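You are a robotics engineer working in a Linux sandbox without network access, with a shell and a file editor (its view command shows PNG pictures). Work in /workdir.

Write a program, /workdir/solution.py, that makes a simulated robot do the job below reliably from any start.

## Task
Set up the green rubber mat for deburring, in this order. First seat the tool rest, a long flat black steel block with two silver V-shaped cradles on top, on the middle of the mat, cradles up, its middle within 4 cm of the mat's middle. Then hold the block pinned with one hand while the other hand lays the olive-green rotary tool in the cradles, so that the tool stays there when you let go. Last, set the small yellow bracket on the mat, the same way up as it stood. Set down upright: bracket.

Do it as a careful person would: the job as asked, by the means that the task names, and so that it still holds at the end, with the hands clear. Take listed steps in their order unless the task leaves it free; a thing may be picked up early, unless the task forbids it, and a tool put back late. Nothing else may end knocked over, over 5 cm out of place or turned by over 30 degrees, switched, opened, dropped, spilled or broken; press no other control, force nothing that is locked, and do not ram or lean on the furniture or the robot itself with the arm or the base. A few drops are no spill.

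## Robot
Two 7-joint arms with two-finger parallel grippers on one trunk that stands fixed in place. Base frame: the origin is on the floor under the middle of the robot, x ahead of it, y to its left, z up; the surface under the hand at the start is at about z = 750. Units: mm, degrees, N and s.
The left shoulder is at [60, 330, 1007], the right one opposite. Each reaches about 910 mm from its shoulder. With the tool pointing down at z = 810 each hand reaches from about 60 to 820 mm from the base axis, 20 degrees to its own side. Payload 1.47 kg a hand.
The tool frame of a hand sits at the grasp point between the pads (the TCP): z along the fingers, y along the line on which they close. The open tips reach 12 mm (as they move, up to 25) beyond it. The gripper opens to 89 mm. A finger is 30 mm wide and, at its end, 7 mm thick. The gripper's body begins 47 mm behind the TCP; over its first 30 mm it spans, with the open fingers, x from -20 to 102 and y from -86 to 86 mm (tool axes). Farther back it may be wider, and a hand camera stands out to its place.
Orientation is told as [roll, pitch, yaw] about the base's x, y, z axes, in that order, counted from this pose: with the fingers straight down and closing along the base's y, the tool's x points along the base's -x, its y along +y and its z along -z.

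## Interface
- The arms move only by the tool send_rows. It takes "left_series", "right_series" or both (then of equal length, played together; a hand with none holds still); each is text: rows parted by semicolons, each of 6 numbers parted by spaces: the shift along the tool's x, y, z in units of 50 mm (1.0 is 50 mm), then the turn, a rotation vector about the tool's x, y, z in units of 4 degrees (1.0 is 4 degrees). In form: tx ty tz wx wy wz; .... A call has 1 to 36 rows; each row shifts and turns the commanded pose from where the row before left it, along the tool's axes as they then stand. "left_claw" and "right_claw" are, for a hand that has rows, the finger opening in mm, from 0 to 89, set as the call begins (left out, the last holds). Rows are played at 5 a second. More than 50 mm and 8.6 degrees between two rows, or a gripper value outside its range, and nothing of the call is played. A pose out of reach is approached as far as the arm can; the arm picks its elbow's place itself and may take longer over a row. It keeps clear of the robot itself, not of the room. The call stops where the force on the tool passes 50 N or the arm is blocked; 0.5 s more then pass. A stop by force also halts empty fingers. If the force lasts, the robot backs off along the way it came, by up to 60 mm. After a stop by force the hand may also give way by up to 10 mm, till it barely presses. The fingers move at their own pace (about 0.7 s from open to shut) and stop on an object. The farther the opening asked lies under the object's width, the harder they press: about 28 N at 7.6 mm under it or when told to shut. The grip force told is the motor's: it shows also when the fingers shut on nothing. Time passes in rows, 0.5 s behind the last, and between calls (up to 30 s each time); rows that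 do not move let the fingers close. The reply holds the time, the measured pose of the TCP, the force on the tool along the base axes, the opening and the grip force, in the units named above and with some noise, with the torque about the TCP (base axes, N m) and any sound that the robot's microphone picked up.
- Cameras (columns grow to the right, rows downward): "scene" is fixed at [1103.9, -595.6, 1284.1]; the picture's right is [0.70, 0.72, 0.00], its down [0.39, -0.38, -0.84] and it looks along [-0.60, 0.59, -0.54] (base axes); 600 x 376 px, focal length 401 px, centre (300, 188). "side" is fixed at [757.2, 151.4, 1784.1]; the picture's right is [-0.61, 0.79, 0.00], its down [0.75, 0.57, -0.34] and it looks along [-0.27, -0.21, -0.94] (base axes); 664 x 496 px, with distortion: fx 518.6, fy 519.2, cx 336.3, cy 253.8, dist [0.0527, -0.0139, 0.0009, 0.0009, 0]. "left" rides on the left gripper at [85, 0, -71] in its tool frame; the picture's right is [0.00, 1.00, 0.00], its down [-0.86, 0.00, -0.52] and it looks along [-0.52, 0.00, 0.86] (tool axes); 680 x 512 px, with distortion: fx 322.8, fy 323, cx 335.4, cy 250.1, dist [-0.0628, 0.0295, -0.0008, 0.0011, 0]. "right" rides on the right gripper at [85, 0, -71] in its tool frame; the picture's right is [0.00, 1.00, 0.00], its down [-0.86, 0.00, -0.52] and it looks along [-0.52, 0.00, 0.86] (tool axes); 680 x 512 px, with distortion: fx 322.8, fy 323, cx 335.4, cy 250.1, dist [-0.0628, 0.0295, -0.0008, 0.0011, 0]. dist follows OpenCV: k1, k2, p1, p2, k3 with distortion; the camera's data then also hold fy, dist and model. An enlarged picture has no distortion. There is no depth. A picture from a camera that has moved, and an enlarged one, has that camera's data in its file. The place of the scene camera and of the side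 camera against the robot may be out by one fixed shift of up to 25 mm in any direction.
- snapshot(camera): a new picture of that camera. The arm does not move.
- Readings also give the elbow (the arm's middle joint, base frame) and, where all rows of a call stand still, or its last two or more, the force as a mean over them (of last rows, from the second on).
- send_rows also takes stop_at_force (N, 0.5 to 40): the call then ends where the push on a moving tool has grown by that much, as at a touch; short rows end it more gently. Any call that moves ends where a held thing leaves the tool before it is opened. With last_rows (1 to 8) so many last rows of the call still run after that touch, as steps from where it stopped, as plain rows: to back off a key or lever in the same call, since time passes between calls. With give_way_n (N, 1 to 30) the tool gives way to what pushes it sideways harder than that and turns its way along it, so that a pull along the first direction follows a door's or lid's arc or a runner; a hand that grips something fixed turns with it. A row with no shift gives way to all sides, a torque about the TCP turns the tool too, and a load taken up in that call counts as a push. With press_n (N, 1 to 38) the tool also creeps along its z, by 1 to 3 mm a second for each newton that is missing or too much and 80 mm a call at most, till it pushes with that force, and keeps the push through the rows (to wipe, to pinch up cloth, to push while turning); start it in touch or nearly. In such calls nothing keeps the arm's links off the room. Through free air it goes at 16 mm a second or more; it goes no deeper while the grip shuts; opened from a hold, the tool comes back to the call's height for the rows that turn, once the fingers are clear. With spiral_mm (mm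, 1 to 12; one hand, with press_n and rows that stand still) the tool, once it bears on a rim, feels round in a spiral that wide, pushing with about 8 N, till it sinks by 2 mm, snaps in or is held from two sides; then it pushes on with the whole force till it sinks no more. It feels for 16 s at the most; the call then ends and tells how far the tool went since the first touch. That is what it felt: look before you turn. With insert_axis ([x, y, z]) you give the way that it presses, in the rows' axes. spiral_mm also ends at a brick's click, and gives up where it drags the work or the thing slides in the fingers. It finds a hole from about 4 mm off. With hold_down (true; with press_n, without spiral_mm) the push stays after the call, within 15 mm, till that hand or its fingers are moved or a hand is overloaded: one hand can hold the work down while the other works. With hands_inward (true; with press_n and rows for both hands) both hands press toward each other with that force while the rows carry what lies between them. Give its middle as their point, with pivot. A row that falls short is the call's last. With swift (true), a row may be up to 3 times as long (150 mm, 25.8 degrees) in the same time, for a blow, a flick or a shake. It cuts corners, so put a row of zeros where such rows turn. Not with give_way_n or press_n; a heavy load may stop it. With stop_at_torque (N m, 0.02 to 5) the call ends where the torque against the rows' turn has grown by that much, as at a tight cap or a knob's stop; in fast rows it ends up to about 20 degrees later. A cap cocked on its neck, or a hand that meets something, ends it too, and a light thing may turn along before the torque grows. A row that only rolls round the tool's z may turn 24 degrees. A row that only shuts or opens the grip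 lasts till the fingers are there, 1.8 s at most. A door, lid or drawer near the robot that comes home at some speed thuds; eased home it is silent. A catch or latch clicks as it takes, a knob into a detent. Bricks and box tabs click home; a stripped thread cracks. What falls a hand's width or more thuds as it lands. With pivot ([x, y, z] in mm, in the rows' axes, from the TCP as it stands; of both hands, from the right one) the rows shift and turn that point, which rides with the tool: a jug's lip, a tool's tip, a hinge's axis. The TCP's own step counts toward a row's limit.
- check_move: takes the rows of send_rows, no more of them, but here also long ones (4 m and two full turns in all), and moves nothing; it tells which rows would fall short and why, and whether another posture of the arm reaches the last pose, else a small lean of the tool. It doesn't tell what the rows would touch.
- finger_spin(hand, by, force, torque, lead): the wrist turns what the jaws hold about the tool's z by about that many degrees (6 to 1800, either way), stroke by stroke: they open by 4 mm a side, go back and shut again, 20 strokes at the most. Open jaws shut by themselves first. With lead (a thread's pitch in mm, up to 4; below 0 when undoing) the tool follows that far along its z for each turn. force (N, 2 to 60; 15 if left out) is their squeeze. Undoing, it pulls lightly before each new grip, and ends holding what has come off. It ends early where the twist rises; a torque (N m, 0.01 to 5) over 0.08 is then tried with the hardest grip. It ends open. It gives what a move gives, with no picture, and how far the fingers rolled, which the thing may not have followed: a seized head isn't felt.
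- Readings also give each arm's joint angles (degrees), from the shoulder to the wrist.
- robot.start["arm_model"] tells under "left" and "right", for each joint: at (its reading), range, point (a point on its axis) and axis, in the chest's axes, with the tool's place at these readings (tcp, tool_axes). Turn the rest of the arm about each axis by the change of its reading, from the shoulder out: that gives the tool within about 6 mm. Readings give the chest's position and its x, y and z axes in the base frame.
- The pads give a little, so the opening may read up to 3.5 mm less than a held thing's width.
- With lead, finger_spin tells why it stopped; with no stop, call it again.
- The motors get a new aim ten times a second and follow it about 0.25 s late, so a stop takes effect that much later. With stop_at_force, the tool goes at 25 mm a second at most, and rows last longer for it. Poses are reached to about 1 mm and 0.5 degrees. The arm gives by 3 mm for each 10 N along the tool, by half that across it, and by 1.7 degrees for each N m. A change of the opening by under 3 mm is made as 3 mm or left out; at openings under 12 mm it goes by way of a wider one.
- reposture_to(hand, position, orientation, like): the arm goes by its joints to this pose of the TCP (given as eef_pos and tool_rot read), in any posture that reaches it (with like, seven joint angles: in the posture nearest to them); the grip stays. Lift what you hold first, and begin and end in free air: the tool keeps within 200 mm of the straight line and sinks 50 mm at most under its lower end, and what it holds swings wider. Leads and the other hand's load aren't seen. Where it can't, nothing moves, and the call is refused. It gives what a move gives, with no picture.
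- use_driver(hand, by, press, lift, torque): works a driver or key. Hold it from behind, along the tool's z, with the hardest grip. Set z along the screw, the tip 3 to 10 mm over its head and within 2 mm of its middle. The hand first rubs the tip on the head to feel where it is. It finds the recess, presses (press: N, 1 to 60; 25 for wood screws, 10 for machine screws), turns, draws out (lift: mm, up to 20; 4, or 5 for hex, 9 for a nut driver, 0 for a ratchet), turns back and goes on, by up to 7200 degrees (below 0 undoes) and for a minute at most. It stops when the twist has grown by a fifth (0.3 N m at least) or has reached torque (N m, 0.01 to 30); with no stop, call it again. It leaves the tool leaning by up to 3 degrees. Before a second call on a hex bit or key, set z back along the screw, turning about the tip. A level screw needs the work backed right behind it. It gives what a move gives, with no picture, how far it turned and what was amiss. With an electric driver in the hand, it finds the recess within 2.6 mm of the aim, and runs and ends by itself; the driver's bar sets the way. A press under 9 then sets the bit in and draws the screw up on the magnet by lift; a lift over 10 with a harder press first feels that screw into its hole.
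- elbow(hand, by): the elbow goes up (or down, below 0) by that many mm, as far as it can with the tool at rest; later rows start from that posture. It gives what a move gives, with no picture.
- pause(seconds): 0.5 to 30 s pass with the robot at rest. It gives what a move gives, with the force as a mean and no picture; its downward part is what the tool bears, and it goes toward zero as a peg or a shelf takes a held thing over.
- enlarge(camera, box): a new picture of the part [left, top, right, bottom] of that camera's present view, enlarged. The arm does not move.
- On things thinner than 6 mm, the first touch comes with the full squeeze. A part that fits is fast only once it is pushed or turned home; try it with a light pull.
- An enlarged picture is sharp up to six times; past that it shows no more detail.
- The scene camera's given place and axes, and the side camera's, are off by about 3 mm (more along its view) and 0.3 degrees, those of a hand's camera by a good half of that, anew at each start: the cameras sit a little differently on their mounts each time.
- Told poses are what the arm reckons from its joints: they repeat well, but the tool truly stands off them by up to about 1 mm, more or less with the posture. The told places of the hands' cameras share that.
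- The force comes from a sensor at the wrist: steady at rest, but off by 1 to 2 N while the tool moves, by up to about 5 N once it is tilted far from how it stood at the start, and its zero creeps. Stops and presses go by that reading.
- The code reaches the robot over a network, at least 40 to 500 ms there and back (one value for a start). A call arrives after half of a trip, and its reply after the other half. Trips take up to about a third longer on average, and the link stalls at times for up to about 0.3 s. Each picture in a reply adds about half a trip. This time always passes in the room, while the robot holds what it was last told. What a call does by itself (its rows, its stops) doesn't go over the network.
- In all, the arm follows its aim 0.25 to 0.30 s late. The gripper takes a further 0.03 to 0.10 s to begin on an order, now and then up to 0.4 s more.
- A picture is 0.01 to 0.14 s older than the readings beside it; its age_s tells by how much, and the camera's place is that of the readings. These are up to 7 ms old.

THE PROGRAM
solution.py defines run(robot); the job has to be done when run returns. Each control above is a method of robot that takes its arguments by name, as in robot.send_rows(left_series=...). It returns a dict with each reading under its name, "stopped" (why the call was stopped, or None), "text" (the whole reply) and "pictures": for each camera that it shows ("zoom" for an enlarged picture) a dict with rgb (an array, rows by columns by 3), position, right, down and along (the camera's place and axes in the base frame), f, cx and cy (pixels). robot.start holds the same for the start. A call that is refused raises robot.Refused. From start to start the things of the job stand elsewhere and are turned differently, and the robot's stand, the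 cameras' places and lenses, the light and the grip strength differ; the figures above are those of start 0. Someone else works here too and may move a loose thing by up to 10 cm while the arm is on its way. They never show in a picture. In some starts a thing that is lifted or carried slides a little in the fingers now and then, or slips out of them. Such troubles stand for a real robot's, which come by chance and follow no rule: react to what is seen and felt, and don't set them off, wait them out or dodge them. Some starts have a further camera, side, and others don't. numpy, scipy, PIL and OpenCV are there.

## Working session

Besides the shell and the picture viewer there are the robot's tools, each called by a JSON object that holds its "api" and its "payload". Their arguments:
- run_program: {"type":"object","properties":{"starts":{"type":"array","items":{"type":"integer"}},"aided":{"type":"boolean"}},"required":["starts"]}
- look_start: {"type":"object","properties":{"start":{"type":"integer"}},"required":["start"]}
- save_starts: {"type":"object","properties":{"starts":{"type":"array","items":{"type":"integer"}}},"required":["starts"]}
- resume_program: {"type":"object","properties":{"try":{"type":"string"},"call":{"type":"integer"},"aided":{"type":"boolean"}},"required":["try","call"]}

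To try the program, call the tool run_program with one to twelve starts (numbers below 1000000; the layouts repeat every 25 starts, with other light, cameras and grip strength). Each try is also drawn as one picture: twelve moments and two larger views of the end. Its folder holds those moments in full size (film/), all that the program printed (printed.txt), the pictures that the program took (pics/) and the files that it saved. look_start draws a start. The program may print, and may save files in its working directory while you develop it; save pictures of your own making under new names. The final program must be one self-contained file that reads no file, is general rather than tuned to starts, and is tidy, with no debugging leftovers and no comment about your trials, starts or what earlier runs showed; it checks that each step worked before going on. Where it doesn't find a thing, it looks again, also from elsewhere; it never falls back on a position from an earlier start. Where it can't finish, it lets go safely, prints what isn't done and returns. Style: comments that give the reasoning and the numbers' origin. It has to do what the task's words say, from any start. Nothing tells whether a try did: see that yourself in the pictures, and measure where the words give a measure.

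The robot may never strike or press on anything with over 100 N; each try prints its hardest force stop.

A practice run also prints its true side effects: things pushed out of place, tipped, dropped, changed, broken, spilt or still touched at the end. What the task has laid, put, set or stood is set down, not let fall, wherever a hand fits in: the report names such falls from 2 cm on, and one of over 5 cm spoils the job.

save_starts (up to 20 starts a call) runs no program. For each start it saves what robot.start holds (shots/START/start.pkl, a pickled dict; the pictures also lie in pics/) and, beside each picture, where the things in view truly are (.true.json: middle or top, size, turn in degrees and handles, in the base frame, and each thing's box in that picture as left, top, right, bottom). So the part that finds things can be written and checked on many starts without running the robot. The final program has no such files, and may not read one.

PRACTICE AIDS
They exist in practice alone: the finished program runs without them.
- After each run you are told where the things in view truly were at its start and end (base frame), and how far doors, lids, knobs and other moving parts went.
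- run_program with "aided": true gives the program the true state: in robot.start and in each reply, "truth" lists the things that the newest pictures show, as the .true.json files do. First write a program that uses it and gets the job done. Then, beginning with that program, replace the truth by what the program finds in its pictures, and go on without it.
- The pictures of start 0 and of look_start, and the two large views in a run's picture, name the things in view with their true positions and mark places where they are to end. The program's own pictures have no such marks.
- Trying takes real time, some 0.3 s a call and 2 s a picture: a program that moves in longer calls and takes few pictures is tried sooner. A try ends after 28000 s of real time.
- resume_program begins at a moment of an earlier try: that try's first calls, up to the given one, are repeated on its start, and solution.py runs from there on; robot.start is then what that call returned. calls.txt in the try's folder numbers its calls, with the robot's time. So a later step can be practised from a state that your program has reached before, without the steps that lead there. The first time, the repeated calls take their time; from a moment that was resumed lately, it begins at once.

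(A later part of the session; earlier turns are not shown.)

{"api": "run_program", "payload": {"starts": [200,201,202,203,204,205,206,207,208,209,210,211], "aided": false}}

```text
start 200: the program ran to its end; ended at 103 s after 61 calls; force stops 0; side effects: none; picture: runs/024_start200/film.png
truly, at the start (base frame, mm): iron rest middle [445.0, -176.0, 774.0], turned 5.0 degrees; green craft mat middle [695.0, -28.0, 751.0], turned -90.0 degrees; rotary tool middle [458.0, 90.0, 769.0], turned -90.0 degrees; iron rest top [445.0, -176.0, 778.0], turned 5.0 degrees; rough bracket middle [667.0, 280.0, 771.0], turned 9.0 degrees; rotary tool power switch middle [464.0, 90.0, 793.0], turned to -7.0 degrees (shut -7.0, open 7.0); grinding stone middle [364.0, 90.0, 767.0], turned to 0.0 degrees (shut 0.0, open 360.0); computer mouse middle [515.0, -378.0, 765.0], turned -96.0 degrees; filament tube middle [706.0, -444.0, 1097.0]
truly, at the end (base frame, mm): iron rest middle [703.0, -27.0, 776.0], turned -156.0 degrees; green craft mat middle [696.0, -28.0, 751.0], turned -90.0 degrees; rotary tool middle [695.0, -10.0, 812.0], turned -156.0 degrees; iron rest top [703.0, -27.0, 780.0], turned -156.0 degrees; rough bracket middle [580.0, 0.0, 773.0], turned -40.0 degrees; grinding stone middle [657.0, 75.0, 810.0], turned to -0.0 degrees (shut 0.0, open 360.0); rotary tool power switch middle [698.0, -16.0, 835.0], turned to -7.0 degrees (shut -7.0, open 7.0); computer mouse middle [515.0, -378.0, 765.0], turned -96.0 degrees; filament tube middle [706.0, -444.0, 1097.0]
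truly, parts that move: rotary tool power switch turns from -7 (shut) to 7 (open) degrees: -7 at the start, -7 to -7 on the way, -7 at the end; grinding stone turns from 0 (shut) to 360 (open) degrees: 0 at the start, 0 to 0 on the way, -0 at the end; laptop lid turns from 0 (shut) to 115 (open) degrees: -0 at the start, -0 to -0 on the way, -0 at the end; green organiser box left clip turns from 0 (shut) to 80 (open) degrees: 0 at the start, 0 to 0 on the way, 0 at the end; blue spring clamp jaw turns from 0 (shut) to 38 (open) degrees: -0 at the start, -0 to -0 on the way, -0 at the end; green organiser box lid turns from 0 (shut) to 110 (open) degrees: -0 at the start, -0 to -0 on the way, -0 at the end
Setback: stopped in row 1 (right hand): the held thing left the tool; the commanded pose is now the measured one
Done: the rest is seated, the tool lies in its cradles and the bracket stands on the mat.

start 201: the program ran to its end; ended at 116 s after 64 calls; force stops 0; side effects: none; picture: runs/024_start201/film.png
truly, at the start (base frame, mm): iron rest middle [316.0, -132.0, 774.0], turned 171.0 degrees; green craft mat middle [595.0, -78.0, 751.0], turned -90.0 degrees; rotary tool middle [358.0, 40.0, 769.0], turned -90.0 degrees; iron rest top [316.0, -132.0, 778.0], turned 171.0 degrees; rough bracket middle [488.0, 231.0, 771.0], turned 175.0 degrees; rotary tool power switch middle [364.0, 40.0, 793.0], turned to -7.0 degrees (shut -7.0, open 7.0); grinding stone middle [264.0, 40.0, 767.0], turned to 0.0 degrees (shut 0.0, open 360.0); computer mouse middle [415.0, -428.0, 765.0], turned -96.0 degrees; filament tube middle [606.0, -494.0, 1097.0]; feeder tube middle [755.0, -435.0, 1129.0]; laptop lid middle [440.0, 520.0, 774.0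], turned to -0.0 degrees (shut 0.0, open 115.0); usb stick middle [650.0, 480.0, 803.0], turned -90.0 degrees; laptop middle [440.0, 520.0, 758.0], turned -90.0 degrees
truly, at the end (base frame, mm): iron rest middle [597.0, -78.0, 776.0], turned -158.0 degrees; green craft mat middle [596.0, -78.0, 751.0], turned -90.0 degrees; rotary tool middle [589.0, -60.0, 812.0], turned -158.0 degrees; iron rest top [597.0, -78.0, 780.0], turned -158.0 degrees; rough bracket middle [479.0, -60.0, 773.0], turned 132.0 degrees; grinding stone middle [554.0, 27.0, 810.0], turned to 0.0 degrees (shut 0.0, open 360.0); rotary tool power switch middle [592.0, -66.0, 835.0], turned to -7.0 degrees (shut -7.0, open 7.0); computer mouse middle [415.0, -428.0, 765.0], turned -96.0 degrees; filament tube middle [606.0, -494.0, 1097.0]; feeder tube middle [755.0, -435.0, 1129.0]; desk printer print head middle [587.0, -654.0, 924.0], slid to 0.0 (shut 0.0, open 140.0)
truly, parts that move: rotary tool power switch turns from -7 (shut) to 7 (open) degrees: -7 at the start, -7 to -7 on the way, -7 at the end; grinding stone turns from 0 (shut) to 360 (open) degrees: 0 at the start, 0 to 0 on the way, 0 at the end; laptop lid turns from 0 (shut) to 115 (open) degrees: -0 at the start, -0 to -0 on the way, -0 at the end; desk printer print head slides from 0 (shut) to 140 (open) mm: 0 at the start, 0 to 0 on the way, 0 at the end; green organiser box left clip turns from 0 (shut) to 80 (open) degrees: 0 at the start, 0 to 0 on the way, 0 at the end; green organiser box right clip turns from 0 (shut) to 80 (open) degrees: 0 at the start, 0 to 0 on the way, 0 at the end; green organiser box lid turns from 0 (shut) to 110 (open) degrees: -0 at the start, -0 to -0 on the way, -0 at the end
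Done: the rest is seated, the tool lies in its cradles and the bracket stands on the mat.

start 202: the program ran to its end; ended at 148 s after 78 calls; force stops 0; side effects: none; picture: runs/024_start202/film.png
truly, at the start (base frame, mm): iron rest middle [472.0, -92.0, 774.0], turned -5.0 degrees; green craft mat middle [695.0, -78.0, 751.0], turned -90.0 degrees; rotary tool middle [458.0, 40.0, 769.0], turned -90.0 degrees; iron rest top [472.0, -92.0, 778.0], turned -5.0 degrees; rough bracket middle [465.0, 93.0, 771.0], turned 19.0 degrees; rotary tool power switch middle [464.0, 40.0, 793.0], turned to -7.0 degrees (shut -7.0, open 7.0); grinding stone middle [364.0, 40.0, 767.0], turned to 0.0 degrees (shut 0.0, open 360.0); computer mouse middle [515.0, -428.0, 765.0], turned -96.0 degrees; filament tube middle [706.0, -494.0, 1097.0]
truly, at the end (base frame, mm): iron rest middle [700.0, -82.0, 776.0], turned -158.0 degrees; green craft mat middle [696.0, -78.0, 751.0], turned -90.0 degrees; rotary tool middle [693.0, -64.0, 812.0], turned -158.0 degrees; iron rest top [700.0, -82.0, 780.0], turned -158.0 degrees; rough bracket middle [582.0, -39.0, 773.0], turned 22.0 degrees; grinding stone middle [658.0, 23.0, 810.0], turned to 0.0 degrees (shut 0.0, open 360.0); rotary tool power switch middle [696.0, -70.0, 835.0], turned to -7.0 degrees (shut -7.0, open 7.0); computer mouse middle [515.0, -428.0, 765.0], turned -96.0 degrees; filament tube middle [706.0, -494.0, 1097.0]
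truly, parts that move: rotary tool power switch turns from -7 (shut) to 7 (open) degrees: -7 at the start, -7 to -7 on the way, -7 at the end; grinding stone turns from 0 (shut) to 360 (open) degrees: 0 at the start, 0 to 0 on the way, 0 at the end; laptop lid turns from 0 (shut) to 115 (open) degrees: -0 at the start, -0 to -0 on the way, -0 at the end; green organiser box left clip turns from 0 (shut) to 80 (open) degrees: 0 at the start, 0 to 0 on the way, 0 at the end; green organiser box right clip turns from 0 (shut) to 80 (open) degrees: 0 at the start, 0 to 0 on the way, 0 at the end; blue spring clamp jaw turns from 0 (shut) to 38 (open) degrees: -0 at the start, -0 to -0 on the way, -0 at the end; green organiser box lid turns from 0 (shut) to 110 (open) degrees: -0 at the start, -0 to -0 on the way, -0 at the end
Done: the rest is seated, the tool lies in its cradles and the bracket stands on the mat.

start 203: the program ran to its end; ended at 251 s after 149 calls; force stops 0; side effects: none; picture: runs/024_start203/film.png
truly, at the start (base frame, mm): iron rest middle [346.0, -269.0, 774.0], turned 0.0 degrees; green craft mat middle [595.0, -128.0, 751.0], turned -90.0 degrees; rotary tool middle [358.0, -10.0, 769.0], turned -90.0 degrees; iron rest top [346.0, -269.0, 778.0], turned 0.0 degrees; rough bracket middle [330.0, 206.0, 771.0], turned 105.0 degrees; rotary tool power switch middle [364.0, -10.0, 793.0], turned to -7.0 degrees (shut -7.0, open 7.0); filament tube middle [606.0, -544.0, 1097.0]; grinding stone middle [264.0, -10.0, 767.0], turned to 0.0 degrees (shut 0.0, open 360.0); computer mouse middle [415.0, -478.0, 765.0], turned -96.0 degrees; feeder tube middle [755.0, -485.0, 1129.0]; desk printer print head middle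 [587.0, -704.0, 924.0], slid to 0.0 (shut 0.0, open 140.0)
truly, at the end (base frame, mm): iron rest middle [599.0, -132.0, 776.0], turned -158.0 degrees; green craft mat middle [597.0, -128.0, 751.0], turned -90.0 degrees; rotary tool middle [591.0, -112.0, 812.0], turned -158.0 degrees; iron rest top [599.0, -132.0, 780.0], turned -158.0 degrees; rough bracket middle [480.0, -100.0, 773.0], turned 60.0 degrees; grinding stone middle [556.0, -26.0, 810.0], turned to 0.6 degrees (shut 0.0, open 360.0); rotary tool power switch middle [594.0, -118.0, 835.0], turned to -7.0 degrees (shut -7.0, open 7.0); computer mouse middle [415.0, -478.0, 765.0], turned -96.0 degrees; filament tube middle [606.0, -544.0, 1097.0]; feeder tube middle [755.0, -485.0, 1129.0]; desk printer print head middle [587.0, -704.0, 924.0], slid to 0.0 (shut 0.0, open 140.0)
truly, parts that move: rotary tool power switch turns from -7 (shut) to 7 (open) degrees: -7 at the start, -7 to -7 on the way, -7 at the end; grinding stone turns from 0 (shut) to 360 (open) degrees: 0 at the start, 0 to 0.6 on the way, 0.6 at the end; desk printer print head slides from 0 (shut) to 140 (open) mm: 0 at the start, 0 to 0 on the way, 0 at the end; laptop lid turns from 0 (shut) to 115 (open) degrees: -0 at the start, -0 to -0 on the way, -0 at the end; green organiser box left clip turns from 0 (shut) to 80 (open) degrees: 0 at the start, 0 to 0 on the way, 0 at the end; green organiser box right clip turns from 0 (shut) to 80 (open) degrees: 0 at the start, 0 to 0 on the way, 0 at the end; blue spring clamp jaw turns from 0 (shut) to 38 (open) degrees: -0 at the start, -0 to -0 on the way, -0 at the end; green organiser box lid turns from 0 (shut) to 110 (open) degrees: -0 at the start, -0 to -0 on the way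, -0 at the end
Setback: stopped in row 5 (right hand): the held thing left the tool; the commanded pose is now the measured one
Setback: stopped in row 2 (right hand): the held thing left the tool; the commanded pose is now the measured one
Setback: stopped in row 1 (right hand): the held thing left the tool; the commanded pose is now the measured one
Setback: stopped in row 18 (right hand): the held thing left the tool; the commanded pose is now the measured one
Setback: the rotary tool has slid too far in the fingers
Setback: the rotary tool has slid too far in the fingers
Setback: stopped in row 6 (left hand): the held thing left the tool; the commanded pose is now the measured one
Done: the rest is seated, the tool lies in its cradles and the bracket stands on the mat.

start 204: the program ran to its end; ended at 125 s after 79 calls; force stops 0; side effects: none; picture: runs/024_start204/film.png
truly, at the start (base frame, mm): iron rest middle [287.0, -121.0, 774.0], turned 170.0 degrees; green craft mat middle [545.0, -28.0, 751.0], turned -90.0 degrees; rotary tool middle [308.0, 90.0, 769.0], turned -90.0 degrees; iron rest top [287.0, -121.0, 778.0], turned 170.0 degrees; rough bracket middle [259.0, 262.0, 771.0], turned 31.0 degrees; rotary tool power switch middle [314.0, 90.0, 793.0], turned to -7.0 degrees (shut -7.0, open 7.0); filament tube middle [556.0, -444.0, 1097.0]; computer mouse middle [365.0, -378.0, 765.0], turned -96.0 degrees; grinding stone middle [214.0, 90.0, 767.0], turned to 0.0 degrees (shut 0.0, open 360.0); orange test lead middle [744.0, -310.0, 753.0]
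truly, at the end (base frame, mm): iron rest middle [548.0, -33.0, 776.0], turned -158.0 degrees; green craft mat middle [546.0, -28.0, 751.0], turned -90.0 degrees; rotary tool middle [541.0, -15.0, 812.0], turned -158.0 degrees; iron rest top [548.0, -33.0, 780.0], turned -158.0 degrees; rough bracket middle [442.0, 1.0, 773.0], turned 29.0 degrees; grinding stone middle [505.0, 72.0, 810.0], turned to 0.1 degrees (shut 0.0, open 360.0); filament tube middle [556.0, -444.0, 1097.0]; rotary tool power switch middle [543.0, -21.0, 835.0], turned to -7.0 degrees (shut -7.0, open 7.0); computer mouse middle [365.0, -378.0, 765.0], turned -96.0 degrees; desk printer print head middle [537.0, -604.0, 924.0], slid to 0.0 (shut 0.0, open 140.0); desk printer gantry middle [591.0, -604.0, 896.0], slid to -0.0 (shut 0.0, open 240.0)
truly, parts that move: rotary tool power switch turns from -7 (shut) to 7 (open) degrees: -7 at the start, -7 to -7 on the way, -7 at the end; grinding stone turns from 0 (shut) to 360 (open) degrees: 0 at the start, 0 to 0.1 on the way, 0.1 at the end; desk printer print head slides from 0 (shut) to 140 (open) mm: 0 at the start, 0 to 0 on the way, 0 at the end; desk printer gantry slides from 0 (shut) to 240 (open) mm: -0 at the start, -0 to -0 on the way, -0 at the end; laptop lid turns from 0 (shut) to 115 (open) degrees: -0 at the start, -0 to -0 on the way, -0 at the end; green organiser box left clip turns from 0 (shut) to 80 (open) degrees: 0 at the start, 0 to 0 on the way, 0 at the end; green organiser box right clip turns from 0 (shut) to 80 (open) degrees: 0 at the start, 0 to 0 on the way, 0 at the end
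Setback: the rotary tool has slid too far in the fingers
Done: the rest is seated, the tool lies in its cradles and the bracket stands on the mat.

start 205: the program ran to its end; ended at 119 s after 69 calls; force stops 0; side effects: none; picture: runs/024_start205/film.png
truly, at the start (base frame, mm): iron rest middle [400.0, -300.0, 774.0], turned 0.0 degrees; green craft mat middle [645.0, -178.0, 751.0], turned -90.0 degrees; rotary tool middle [408.0, -60.0, 769.0], turned -90.0 degrees; iron rest top [400.0, -300.0, 778.0], turned 0.0 degrees; rough bracket middle [587.0, 131.0, 771.0], turned -16.0 degrees; rotary tool power switch middle [414.0, -60.0, 793.0], turned to -7.0 degrees (shut -7.0, open 7.0); grinding stone middle [314.0, -60.0, 767.0], turned to 0.0 degrees (shut 0.0, open 360.0); filament tube middle [656.0, -594.0, 1097.0]; computer mouse middle [465.0, -528.0, 765.0], turned -96.0 degrees; feeder tube middle [805.0, -535.0, 1129.0]; laptop lid middle [490.0, 420.0, 774.0], turned to -0.0 degrees (shut 0.0, open 115.0); laptop middle [490.0, 420.0, 758.0], turned -90.0 degrees; usb stick middle [700.0, 380.0, 803.0], turned -90.0 degrees
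truly, at the end (base frame, mm): iron rest middle [646.0, -177.0, 776.0], turned -158.0 degrees; green craft mat middle [646.0, -178.0, 751.0], turned -90.0 degrees; rotary tool middle [639.0, -158.0, 812.0], turned -158.0 degrees; iron rest top [646.0, -177.0, 780.0], turned -158.0 degrees; rough bracket middle [539.0, -141.0, 773.0], turned 27.0 degrees; grinding stone middle [604.0, -71.0, 810.0], turned to 0.0 degrees (shut 0.0, open 360.0); rotary tool power switch middle [641.0, -164.0, 835.0], turned to -7.0 degrees (shut -7.0, open 7.0); computer mouse middle [465.0, -528.0, 765.0], turned -96.0 degrees; filament tube middle [656.0, -594.0, 1097.0]
truly, parts that move: rotary tool power switch turns from -7 (shut) to 7 (open) degrees: -7 at the start, -7 to -7 on the way, -7 at the end; grinding stone turns from 0 (shut) to 360 (open) degrees: 0 at the start, 0 to 0 on the way, 0 at the end; laptop lid turns from 0 (shut) to 115 (open) degrees: -0 at the start, -0 to -0 on the way, -0 at the end; belt tension knob turns from 0 (shut) to 360 (open) degrees: 0 at the start, 0 to 0 on the way, 0 at the end; green organiser box left clip turns from 0 (shut) to 80 (open) degrees: 0 at the start, 0 to 0 on the way, 0 at the end; green organiser box right clip turns from 0 (shut) to 80 (open) degrees: 0 at the start, 0 to 0 on the way, 0 at the end; blue spring clamp jaw turns from 0 (shut) to 38 (open) degrees: -0 at the start, -0 to -0 on the way, -0 at the end; green organiser box lid turns from 0 (shut) to 110 (open) degrees: -0 at the start, -0 to -0 on the way, -0 at the end
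Done: the rest is seated, the tool lies in its cradles and the bracket stands on the mat.

start 206: the program ran to its end; ended at 107 s after 63 calls; force stops 0; side effects: none; picture: runs/024_start206/film.png
truly, at the start (base frame, mm): iron rest middle [335.0, -210.0, 774.0], turned -18.0 degrees; green craft mat middle [595.0, -128.0, 751.0], turned -90.0 degrees; rotary tool middle [358.0, -10.0, 769.0], turned -90.0 degrees; iron rest top [335.0, -210.0, 778.0], turned -18.0 degrees; rough bracket middle [551.0, 219.0, 771.0], turned -1.0 degrees; filament tube middle [606.0, -544.0, 1097.0]; rotary tool power switch middle [364.0, -10.0, 793.0], turned to -7.0 degrees (shut -7.0, open 7.0); feeder tube middle [755.0, -485.0, 1129.0]; computer mouse middle [415.0, -478.0, 765.0], turned -96.0 degrees; grinding stone middle [264.0, -10.0, 767.0], turned to 0.0 degrees (shut 0.0, open 360.0); orange test lead middle [794.0, -410.0, 753.0]; desk printer print head middle [587.0, -704.0, 924.0], slid to 0.0 (shut 0.0, open 140.0); usb stick middle [650.0, 430.0, 803.0], turned -90.0 degrees; laptop lid middle [440.0, 470.0, 774.0], turned to -0.0 degrees (shut 0.0, open 115.0); desk printer gantry middle [641.0, -704.0, 896.0], slid to -0.0 (shut 0.0, open 240.0); laptop middle [440.0, 470.0, 758.0], turned -90.0 degrees
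truly, at the end (base frame, mm): iron rest middle [597.0, -129.0, 776.0], turned -158.0 degrees; green craft mat middle [596.0, -128.0, 751.0], turned -90.0 degrees; rotary tool middle [588.0, -108.0, 812.0], turned -158.0 degrees; iron rest top [597.0, -129.0, 780.0], turned -158.0 degrees; rough bracket middle [478.0, -96.0, 773.0], turned -47.0 degrees; grinding stone middle [553.0, -22.0, 810.0], turned to -0.0 degrees (shut 0.0, open 360.0); rotary tool power switch middle [591.0, -114.0, 835.0], turned to -7.0 degrees (shut -7.0, open 7.0); computer mouse middle [415.0, -478.0, 765.0], turned -96.0 degrees; filament tube middle [606.0, -544.0, 1097.0]; feeder tube middle [755.0, -485.0, 1129.0]; desk printer print head middle [587.0, -704.0, 924.0], slid to 0.0 (shut 0.0, open 140.0)
truly, parts that move: rotary tool power switch turns from -7 (shut) to 7 (open) degrees: -7 at the start, -7 to -7 on the way, -7 at the end; grinding stone turns from 0 (shut) to 360 (open) degrees: 0 at the start, 0 to 0 on the way, -0 at the end; desk printer print head slides from 0 (shut) to 140 (open) mm: 0 at the start, 0 to 0 on the way, 0 at the end; laptop lid turns from 0 (shut) to 115 (open) degrees: -0 at the start, -0 to -0 on the way, -0 at the end; desk printer gantry slides from 0 (shut) to 240 (open) mm: -0 at the start, -0 to -0 on the way, -0 at the end; green organiser box left clip turns from 0 (shut) to 80 (open) degrees: 0 at the start, 0 to 0 on the way, 0 at the end; green organiser box right clip turns from 0 (shut) to 80 (open) degrees: 0 at the start, 0 to 0 on the way, 0 at the end; blue spring clamp jaw turns from 0 (shut) to 38 (open) degrees: -0 at the start, -0 to -0 on the way, -0 at the end
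Done: the rest is seated, the tool lies in its cradles and the bracket stands on the mat.

start 207: the program ran to its end; ended at 117 s after 68 calls; force stops 0; side effects: none; picture: runs/024_start207/film.png
truly, at the start (base frame, mm): iron rest middle [307.0, -275.0, 774.0], turned -4.0 degrees; green craft mat middle [545.0, -78.0, 751.0], turned -90.0 degrees; rotary tool middle [308.0, 40.0, 769.0], turned -90.0 degrees; iron rest top [307.0, -275.0, 778.0], turned -4.0 degrees; rough bracket middle [260.0, 111.0, 771.0], turned -167.0 degrees; filament tube middle [556.0, -494.0, 1097.0]; feeder tube middle [705.0, -435.0, 1129.0]; desk printer print head middle [537.0, -654.0, 924.0], slid to 0.0 (shut 0.0, open 140.0); rotary tool power switch middle [314.0, 40.0, 793.0], turned to -7.0 degrees (shut -7.0, open 7.0); computer mouse middle [365.0, -428.0, 765.0], turned -96.0 degrees; desk printer gantry middle [591.0, -654.0, 896.0], slid to -0.0 (shut 0.0, open 240.0); print head cable middle [596.0, -697.0, 1103.0]; black build plate middle [530.0, -699.0, 854.0], turned -90.0 degrees; desk printer bed middle [538.0, -697.0, 846.0], slid to 0.0 (shut 0.0, open 110.0); grinding stone middle [214.0, 40.0, 767.0], turned to 0.0 degrees (shut 0.0, open 360.0); belt tension knob middle [305.0, -687.0, 800.0], turned to 0.0 degrees (shut 0.0, open 360.0)
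truly, at the end (base frame, mm): iron rest middle [546.0, -82.0, 776.0], turned -158.0 degrees; green craft mat middle [546.0, -78.0, 751.0], turned -90.0 degrees; rotary tool middle [538.0, -64.0, 812.0], turned -158.0 degrees; iron rest top [546.0, -82.0, 780.0], turned -158.0 degrees; rough bracket middle [438.0, -41.0, 773.0], turned -168.0 degrees; grinding stone middle [502.0, 23.0, 810.0], turned to 0.0 degrees (shut 0.0, open 360.0); filament tube middle [556.0, -494.0, 1097.0]; rotary tool power switch middle [541.0, -69.0, 835.0], turned to -7.0 degrees (shut -7.0, open 7.0); computer mouse middle [365.0, -428.0, 765.0], turned -96.0 degrees; feeder tube middle [705.0, -435.0, 1129.0]; desk printer print head middle [537.0, -654.0, 924.0], slid to 0.0 (shut 0.0, open 140.0); desk printer gantry middle [591.0, -654.0, 896.0], slid to -0.0 (shut 0.0, open 240.0)
truly, parts that move: desk printer print head slides from 0 (shut) to 140 (open) mm: 0 at the start, 0 to 0 on the way, 0 at the end; rotary tool power switch turns from -7 (shut) to 7 (open) degrees: -7 at the start, -7 to -7 on the way, -7 at the end; desk printer gantry slides from 0 (shut) to 240 (open) mm: -0 at the start, -0 to -0 on the way, -0 at the end; desk printer bed slides from 0 (shut) to 110 (open) mm: 0 at the start, 0 to 0 on the way, 0 at the end; grinding stone turns from 0 (shut) to 360 (open) degrees: 0 at the start, 0 to 0 on the way, 0 at the end; belt tension knob turns from 0 (shut) to 360 (open) degrees: 0 at the start, 0 to 0 on the way, 0 at the end; laptop lid turns from 0 (shut) to 115 (open) degrees: -0 at the start, -0 to -0 on the way, -0 at the end; green organiser box left clip turns from 0 (shut) to 80 (open) degrees: 0 at the start, 0 to 0 on the way, 0 at the end
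Done: the rest is seated, the tool lies in its cradles and the bracket stands on the mat.

start 208: the program ran to its end; ended at 161 s after 97 calls; force stops 0; side effects: none; picture: runs/024_start208/film.png
truly, at the start (base frame, mm): iron rest middle [336.0, -119.0, 774.0], turned 159.0 degrees; green craft mat middle [595.0, -78.0, 751.0], turned -90.0 degrees; rotary tool middle [358.0, 40.0, 769.0], turned -90.0 degrees; iron rest top [336.0, -119.0, 778.0], turned 159.0 degrees; rough bracket middle [524.0, 252.0, 771.0], turned 7.0 degrees; rotary tool power switch middle [364.0, 40.0, 793.0], turned to -7.0 degrees (shut -7.0, open 7.0); filament tube middle [606.0, -494.0, 1097.0]; computer mouse middle [415.0, -428.0, 765.0], turned -96.0 degrees; grinding stone middle [264.0, 40.0, 767.0], turned to 0.0 degrees (shut 0.0, open 360.0); laptop lid middle [440.0, 520.0, 774.0], turned to -0.0 degrees (shut 0.0, open 115.0); usb stick middle [650.0, 480.0, 803.0], turned -90.0 degrees; laptop middle [440.0, 520.0, 758.0], turned -90.0 degrees; feeder tube middle [755.0, -435.0, 1129.0]; usb hub middle [650.0, 480.0, 765.0], turned -90.0 degrees
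truly, at the end (base frame, mm): iron rest middle [597.0, -79.0, 776.0], turned -158.0 degrees; green craft mat middle [597.0, -78.0, 751.0], turned -90.0 degrees; rotary tool middle [589.0, -59.0, 812.0], turned -158.0 degrees; iron rest top [597.0, -79.0, 780.0], turned -158.0 degrees; rough bracket middle [477.0, -58.0, 773.0], turned -40.0 degrees; grinding stone middle [554.0, 28.0, 810.0], turned to 2.3 degrees (shut 0.0, open 360.0); rotary tool power switch middle [592.0, -65.0, 835.0], turned to -7.0 degrees (shut -7.0, open 7.0); computer mouse middle [415.0, -428.0, 765.0], turned -96.0 degrees; filament tube middle [606.0, -494.0, 1097.0]; feeder tube middle [755.0, -435.0, 1129.0]; desk printer print head middle [587.0, -654.0, 924.0], slid to 0.0 (shut 0.0, open 140.0)
truly, parts that move: rotary tool power switch turns from -7 (shut) to 7 (open) degrees: -7 at the start, -7 to -7 on the way, -7 at the end; grinding stone turns from 0 (shut) to 360 (open) degrees: 0 at the start, 0 to 2.3 on the way, 2.3 at the end; laptop lid turns from 0 (shut) to 115 (open) degrees: -0 at the start, -0 to -0 on the way, -0 at the end; desk printer print head slides from 0 (shut) to 140 (open) mm: 0 at the start, 0 to 0 on the way, 0 at the end
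Setback: stopped in row 11 (right hand): the held thing left the tool; the commanded pose is now the measured one
Setback: stopped in row 5 (left hand): the held thing left the tool; the commanded pose is now the measured one
Setback: stopped in row 5 (left hand): the held thing left the tool; the commanded pose is now the measured one
Done: the rest is seated, the tool lies in its cradles and the bracket stands on the mat.

start 209: the program ran to its end; ended at 115 s after 65 calls; force stops 0; side effects: none; picture: runs/024_start209/film.png
truly, at the start (base frame, mm): iron rest middle [497.0, -228.0, 774.0], turned -168.0 degrees; green craft mat middle [745.0, -128.0, 751.0], turned -90.0 degrees; rotary tool middle [508.0, -10.0, 769.0], turned -90.0 degrees; iron rest top [497.0, -228.0, 778.0], turned -168.0 degrees; rough bracket middle [461.0, 48.0, 771.0], turned 75.0 degrees; rotary tool power switch middle [514.0, -10.0, 793.0], turned to -7.0 degrees (shut -7.0, open 7.0); grinding stone middle [414.0, -10.0, 767.0], turned to 0.0 degrees (shut 0.0, open 360.0); computer mouse middle [565.0, -478.0, 765.0], turned -96.0 degrees
truly, at the end (base frame, mm): iron rest middle [733.0, -129.0, 776.0], turned -158.0 degrees; green craft mat middle [746.0, -128.0, 751.0], turned -90.0 degrees; rotary tool middle [725.0, -109.0, 812.0], turned -158.0 degrees; iron rest top [733.0, -129.0, 780.0], turned -158.0 degrees; rough bracket middle [643.0, -97.0, 773.0], turned 33.0 degrees; grinding stone middle [690.0, -22.0, 810.0], turned to 0.0 degrees (shut 0.0, open 360.0); rotary tool power switch middle [728.0, -115.0, 835.0], turned to -7.0 degrees (shut -7.0, open 7.0); computer mouse middle [565.0, -478.0, 765.0], turned -96.0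 degrees; filament tube middle [756.0, -544.0, 1097.0]
truly, parts that move: rotary tool power switch turns from -7 (shut) to 7 (open) degrees: -7 at the start, -7 to -7 on the way, -7 at the end; grinding stone turns from 0 (shut) to 360 (open) degrees: 0 at the start, 0 to 0 on the way, 0 at the end; laptop lid turns from 0 (shut) to 115 (open) degrees: -0 at the start, -0 to -0 on the way, -0 at the end; green organiser box left clip turns from 0 (shut) to 80 (open) degrees: 0 at the start, 0 to 0 on the way, 0 at the end; blue spring clamp jaw turns from 0 (shut) to 38 (open) degrees: -0 at the start, -0 to -0 on the way, -0 at the end; green organiser box lid turns from 0 (shut) to 110 (open) degrees: -0 at the start, -0 to -0 on the way, -0 at the end
Done: the rest is seated, the tool lies in its cradles and the bracket stands on the mat.

start 210: the program ran to its end; ended at 124 s after 65 calls; force stops 0; side effects: none; picture: runs/024_start210/film.png
truly, at the start (base frame, mm): iron rest middle [386.0, -227.0, 774.0], turned 157.0 degrees; green craft mat middle [645.0, -28.0, 751.0], turned -90.0 degrees; rotary tool middle [408.0, 90.0, 769.0], turned -90.0 degrees; iron rest top [386.0, -227.0, 778.0], turned 157.0 degrees; rough bracket middle [467.0, 330.0, 771.0], turned -160.0 degrees; rotary tool power switch middle [414.0, 90.0, 793.0], turned to -7.0 degrees (shut -7.0, open 7.0); grinding stone middle [314.0, 90.0, 767.0], turned to 0.0 degrees (shut 0.0, open 360.0); computer mouse middle [465.0, -378.0, 765.0], turned -96.0 degrees; filament tube middle [656.0, -444.0, 1097.0]
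truly, at the end (base frame, mm): iron rest middle [650.0, -31.0, 776.0], turned -158.0 degrees; green craft mat middle [646.0, -28.0, 751.0], turned -90.0 degrees; rotary tool middle [642.0, -12.0, 812.0], turned -158.0 degrees; iron rest top [650.0, -31.0, 780.0], turned -158.0 degrees; rough bracket middle [540.0, 0.0, 773.0], turned -161.0 degrees; grinding stone middle [606.0, 75.0, 810.0], turned to -0.0 degrees (shut 0.0, open 360.0); rotary tool power switch middle [645.0, -17.0, 835.0], turned to -7.0 degrees (shut -7.0, open 7.0); computer mouse middle [465.0, -378.0, 765.0], turned -96.0 degrees; filament tube middle [656.0, -444.0, 1097.0]
truly, parts that move: rotary tool power switch turns from -7 (shut) to 7 (open) degrees: -7 at the start, -7 to -7 on the way, -7 at the end; grinding stone turns from 0 (shut) to 360 (open) degrees: 0 at the start, 0 to 0 on the way, -0 at the end; laptop lid turns from 0 (shut) to 115 (open) degrees: -0 at the start, -0 to -0 on the way, -0 at the end; belt tension knob turns from 0 (shut) to 360 (open) degrees: 0 at the start, 0 to 0 on the way, 0 at the end; green organiser box left clip turns from 0 (shut) to 80 (open) degrees: 0 at the start, 0 to 0 on the way, 0 at the end; green organiser box right clip turns from 0 (shut) to 80 (open) degrees: 0 at the start, 0 to 0 on the way, 0 at the end; blue spring clamp jaw turns from 0 (shut) to 38 (open) degrees: -0 at the start, -0 to -0 on the way, -0 at the end; green organiser box lid turns from 0 (shut) to 110 (open) degrees: -0 at the start, -0 to -0 on the way, -0 at the end
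Done: the rest is seated, the tool lies in its cradles and the bracket stands on the mat.

start 211: the program ran to its end; ended at 115 s after 75 calls; force stops 0; side effects: none; picture: runs/024_start211/film.png
truly, at the start (base frame, mm): iron rest middle [340.0, -12.0, 774.0], turned -19.0 degrees; green craft mat middle [595.0, 22.0, 751.0], turned -90.0 degrees; rotary tool middle [358.0, 140.0, 769.0], turned -90.0 degrees; iron rest top [340.0, -12.0, 778.0], turned -19.0 degrees; rough bracket middle [432.0, 327.0, 771.0], turned -99.0 degrees; rotary tool power switch middle [364.0, 140.0, 793.0], turned to -7.0 degrees (shut -7.0, open 7.0); grinding stone middle [264.0, 140.0, 767.0], turned to 0.0 degrees (shut 0.0, open 360.0); filament tube middle [606.0, -394.0, 1097.0]; computer mouse middle [415.0, -328.0, 765.0], turned -96.0 degrees; feeder tube middle [755.0, -335.0, 1129.0]
truly, at the end (base frame, mm): iron rest middle [596.0, 22.0, 776.0], turned -158.0 degrees; green craft mat middle [596.0, 22.0, 751.0], turned -90.0 degrees; rotary tool middle [589.0, 41.0, 812.0], turned -158.0 degrees; iron rest top [596.0, 22.0, 780.0], turned -158.0 degrees; rough bracket middle [480.0, 40.0, 773.0], turned -143.0 degrees; grinding stone middle [553.0, 128.0, 810.0], turned to 0.0 degrees (shut 0.0, open 360.0); rotary tool power switch middle [591.0, 35.0, 835.0], turned to -7.0 degrees (shut -7.0, open 7.0); computer mouse middle [415.0, -328.0, 765.0], turned -96.0 degrees; filament tube middle [606.0, -394.0, 1097.0]; feeder tube middle [755.0, -335.0, 1129.0]
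truly, parts that move: rotary tool power switch turns from -7 (shut) to 7 (open) degrees: -7 at the start, -7 to -7 on the way, -7 at the end; grinding stone turns from 0 (shut) to 360 (open) degrees: 0 at the start, 0 to 0 on the way, 0 at the end; desk printer print head slides from 0 (shut) to 140 (open) mm: 0 at the start, 0 to 0 on the way, 0 at the end; laptop lid turns from 0 (shut) to 115 (open) degrees: -0 at the start, -0 to -0 on the way, -0 at the end; green organiser box left clip turns from 0 (shut) to 80 (open) degrees: 0 at the start, 0 to 0 on the way, 0 at the end; blue spring clamp jaw turns from 0 (shut) to 38 (open) degrees: -0 at the start, -0 to -0 on the way, -0 at the end; green organiser box lid turns from 0 (shut) to 110 (open) degrees: -0 at the start, -0 to -0 on the way, -0 at the end
Setback: stopped in row 17 (right hand): the held thing left the tool; the commanded pose is now the measured one
Done: the rest is seated, the tool lies in its cradles and the bracket stands on the mat.
```

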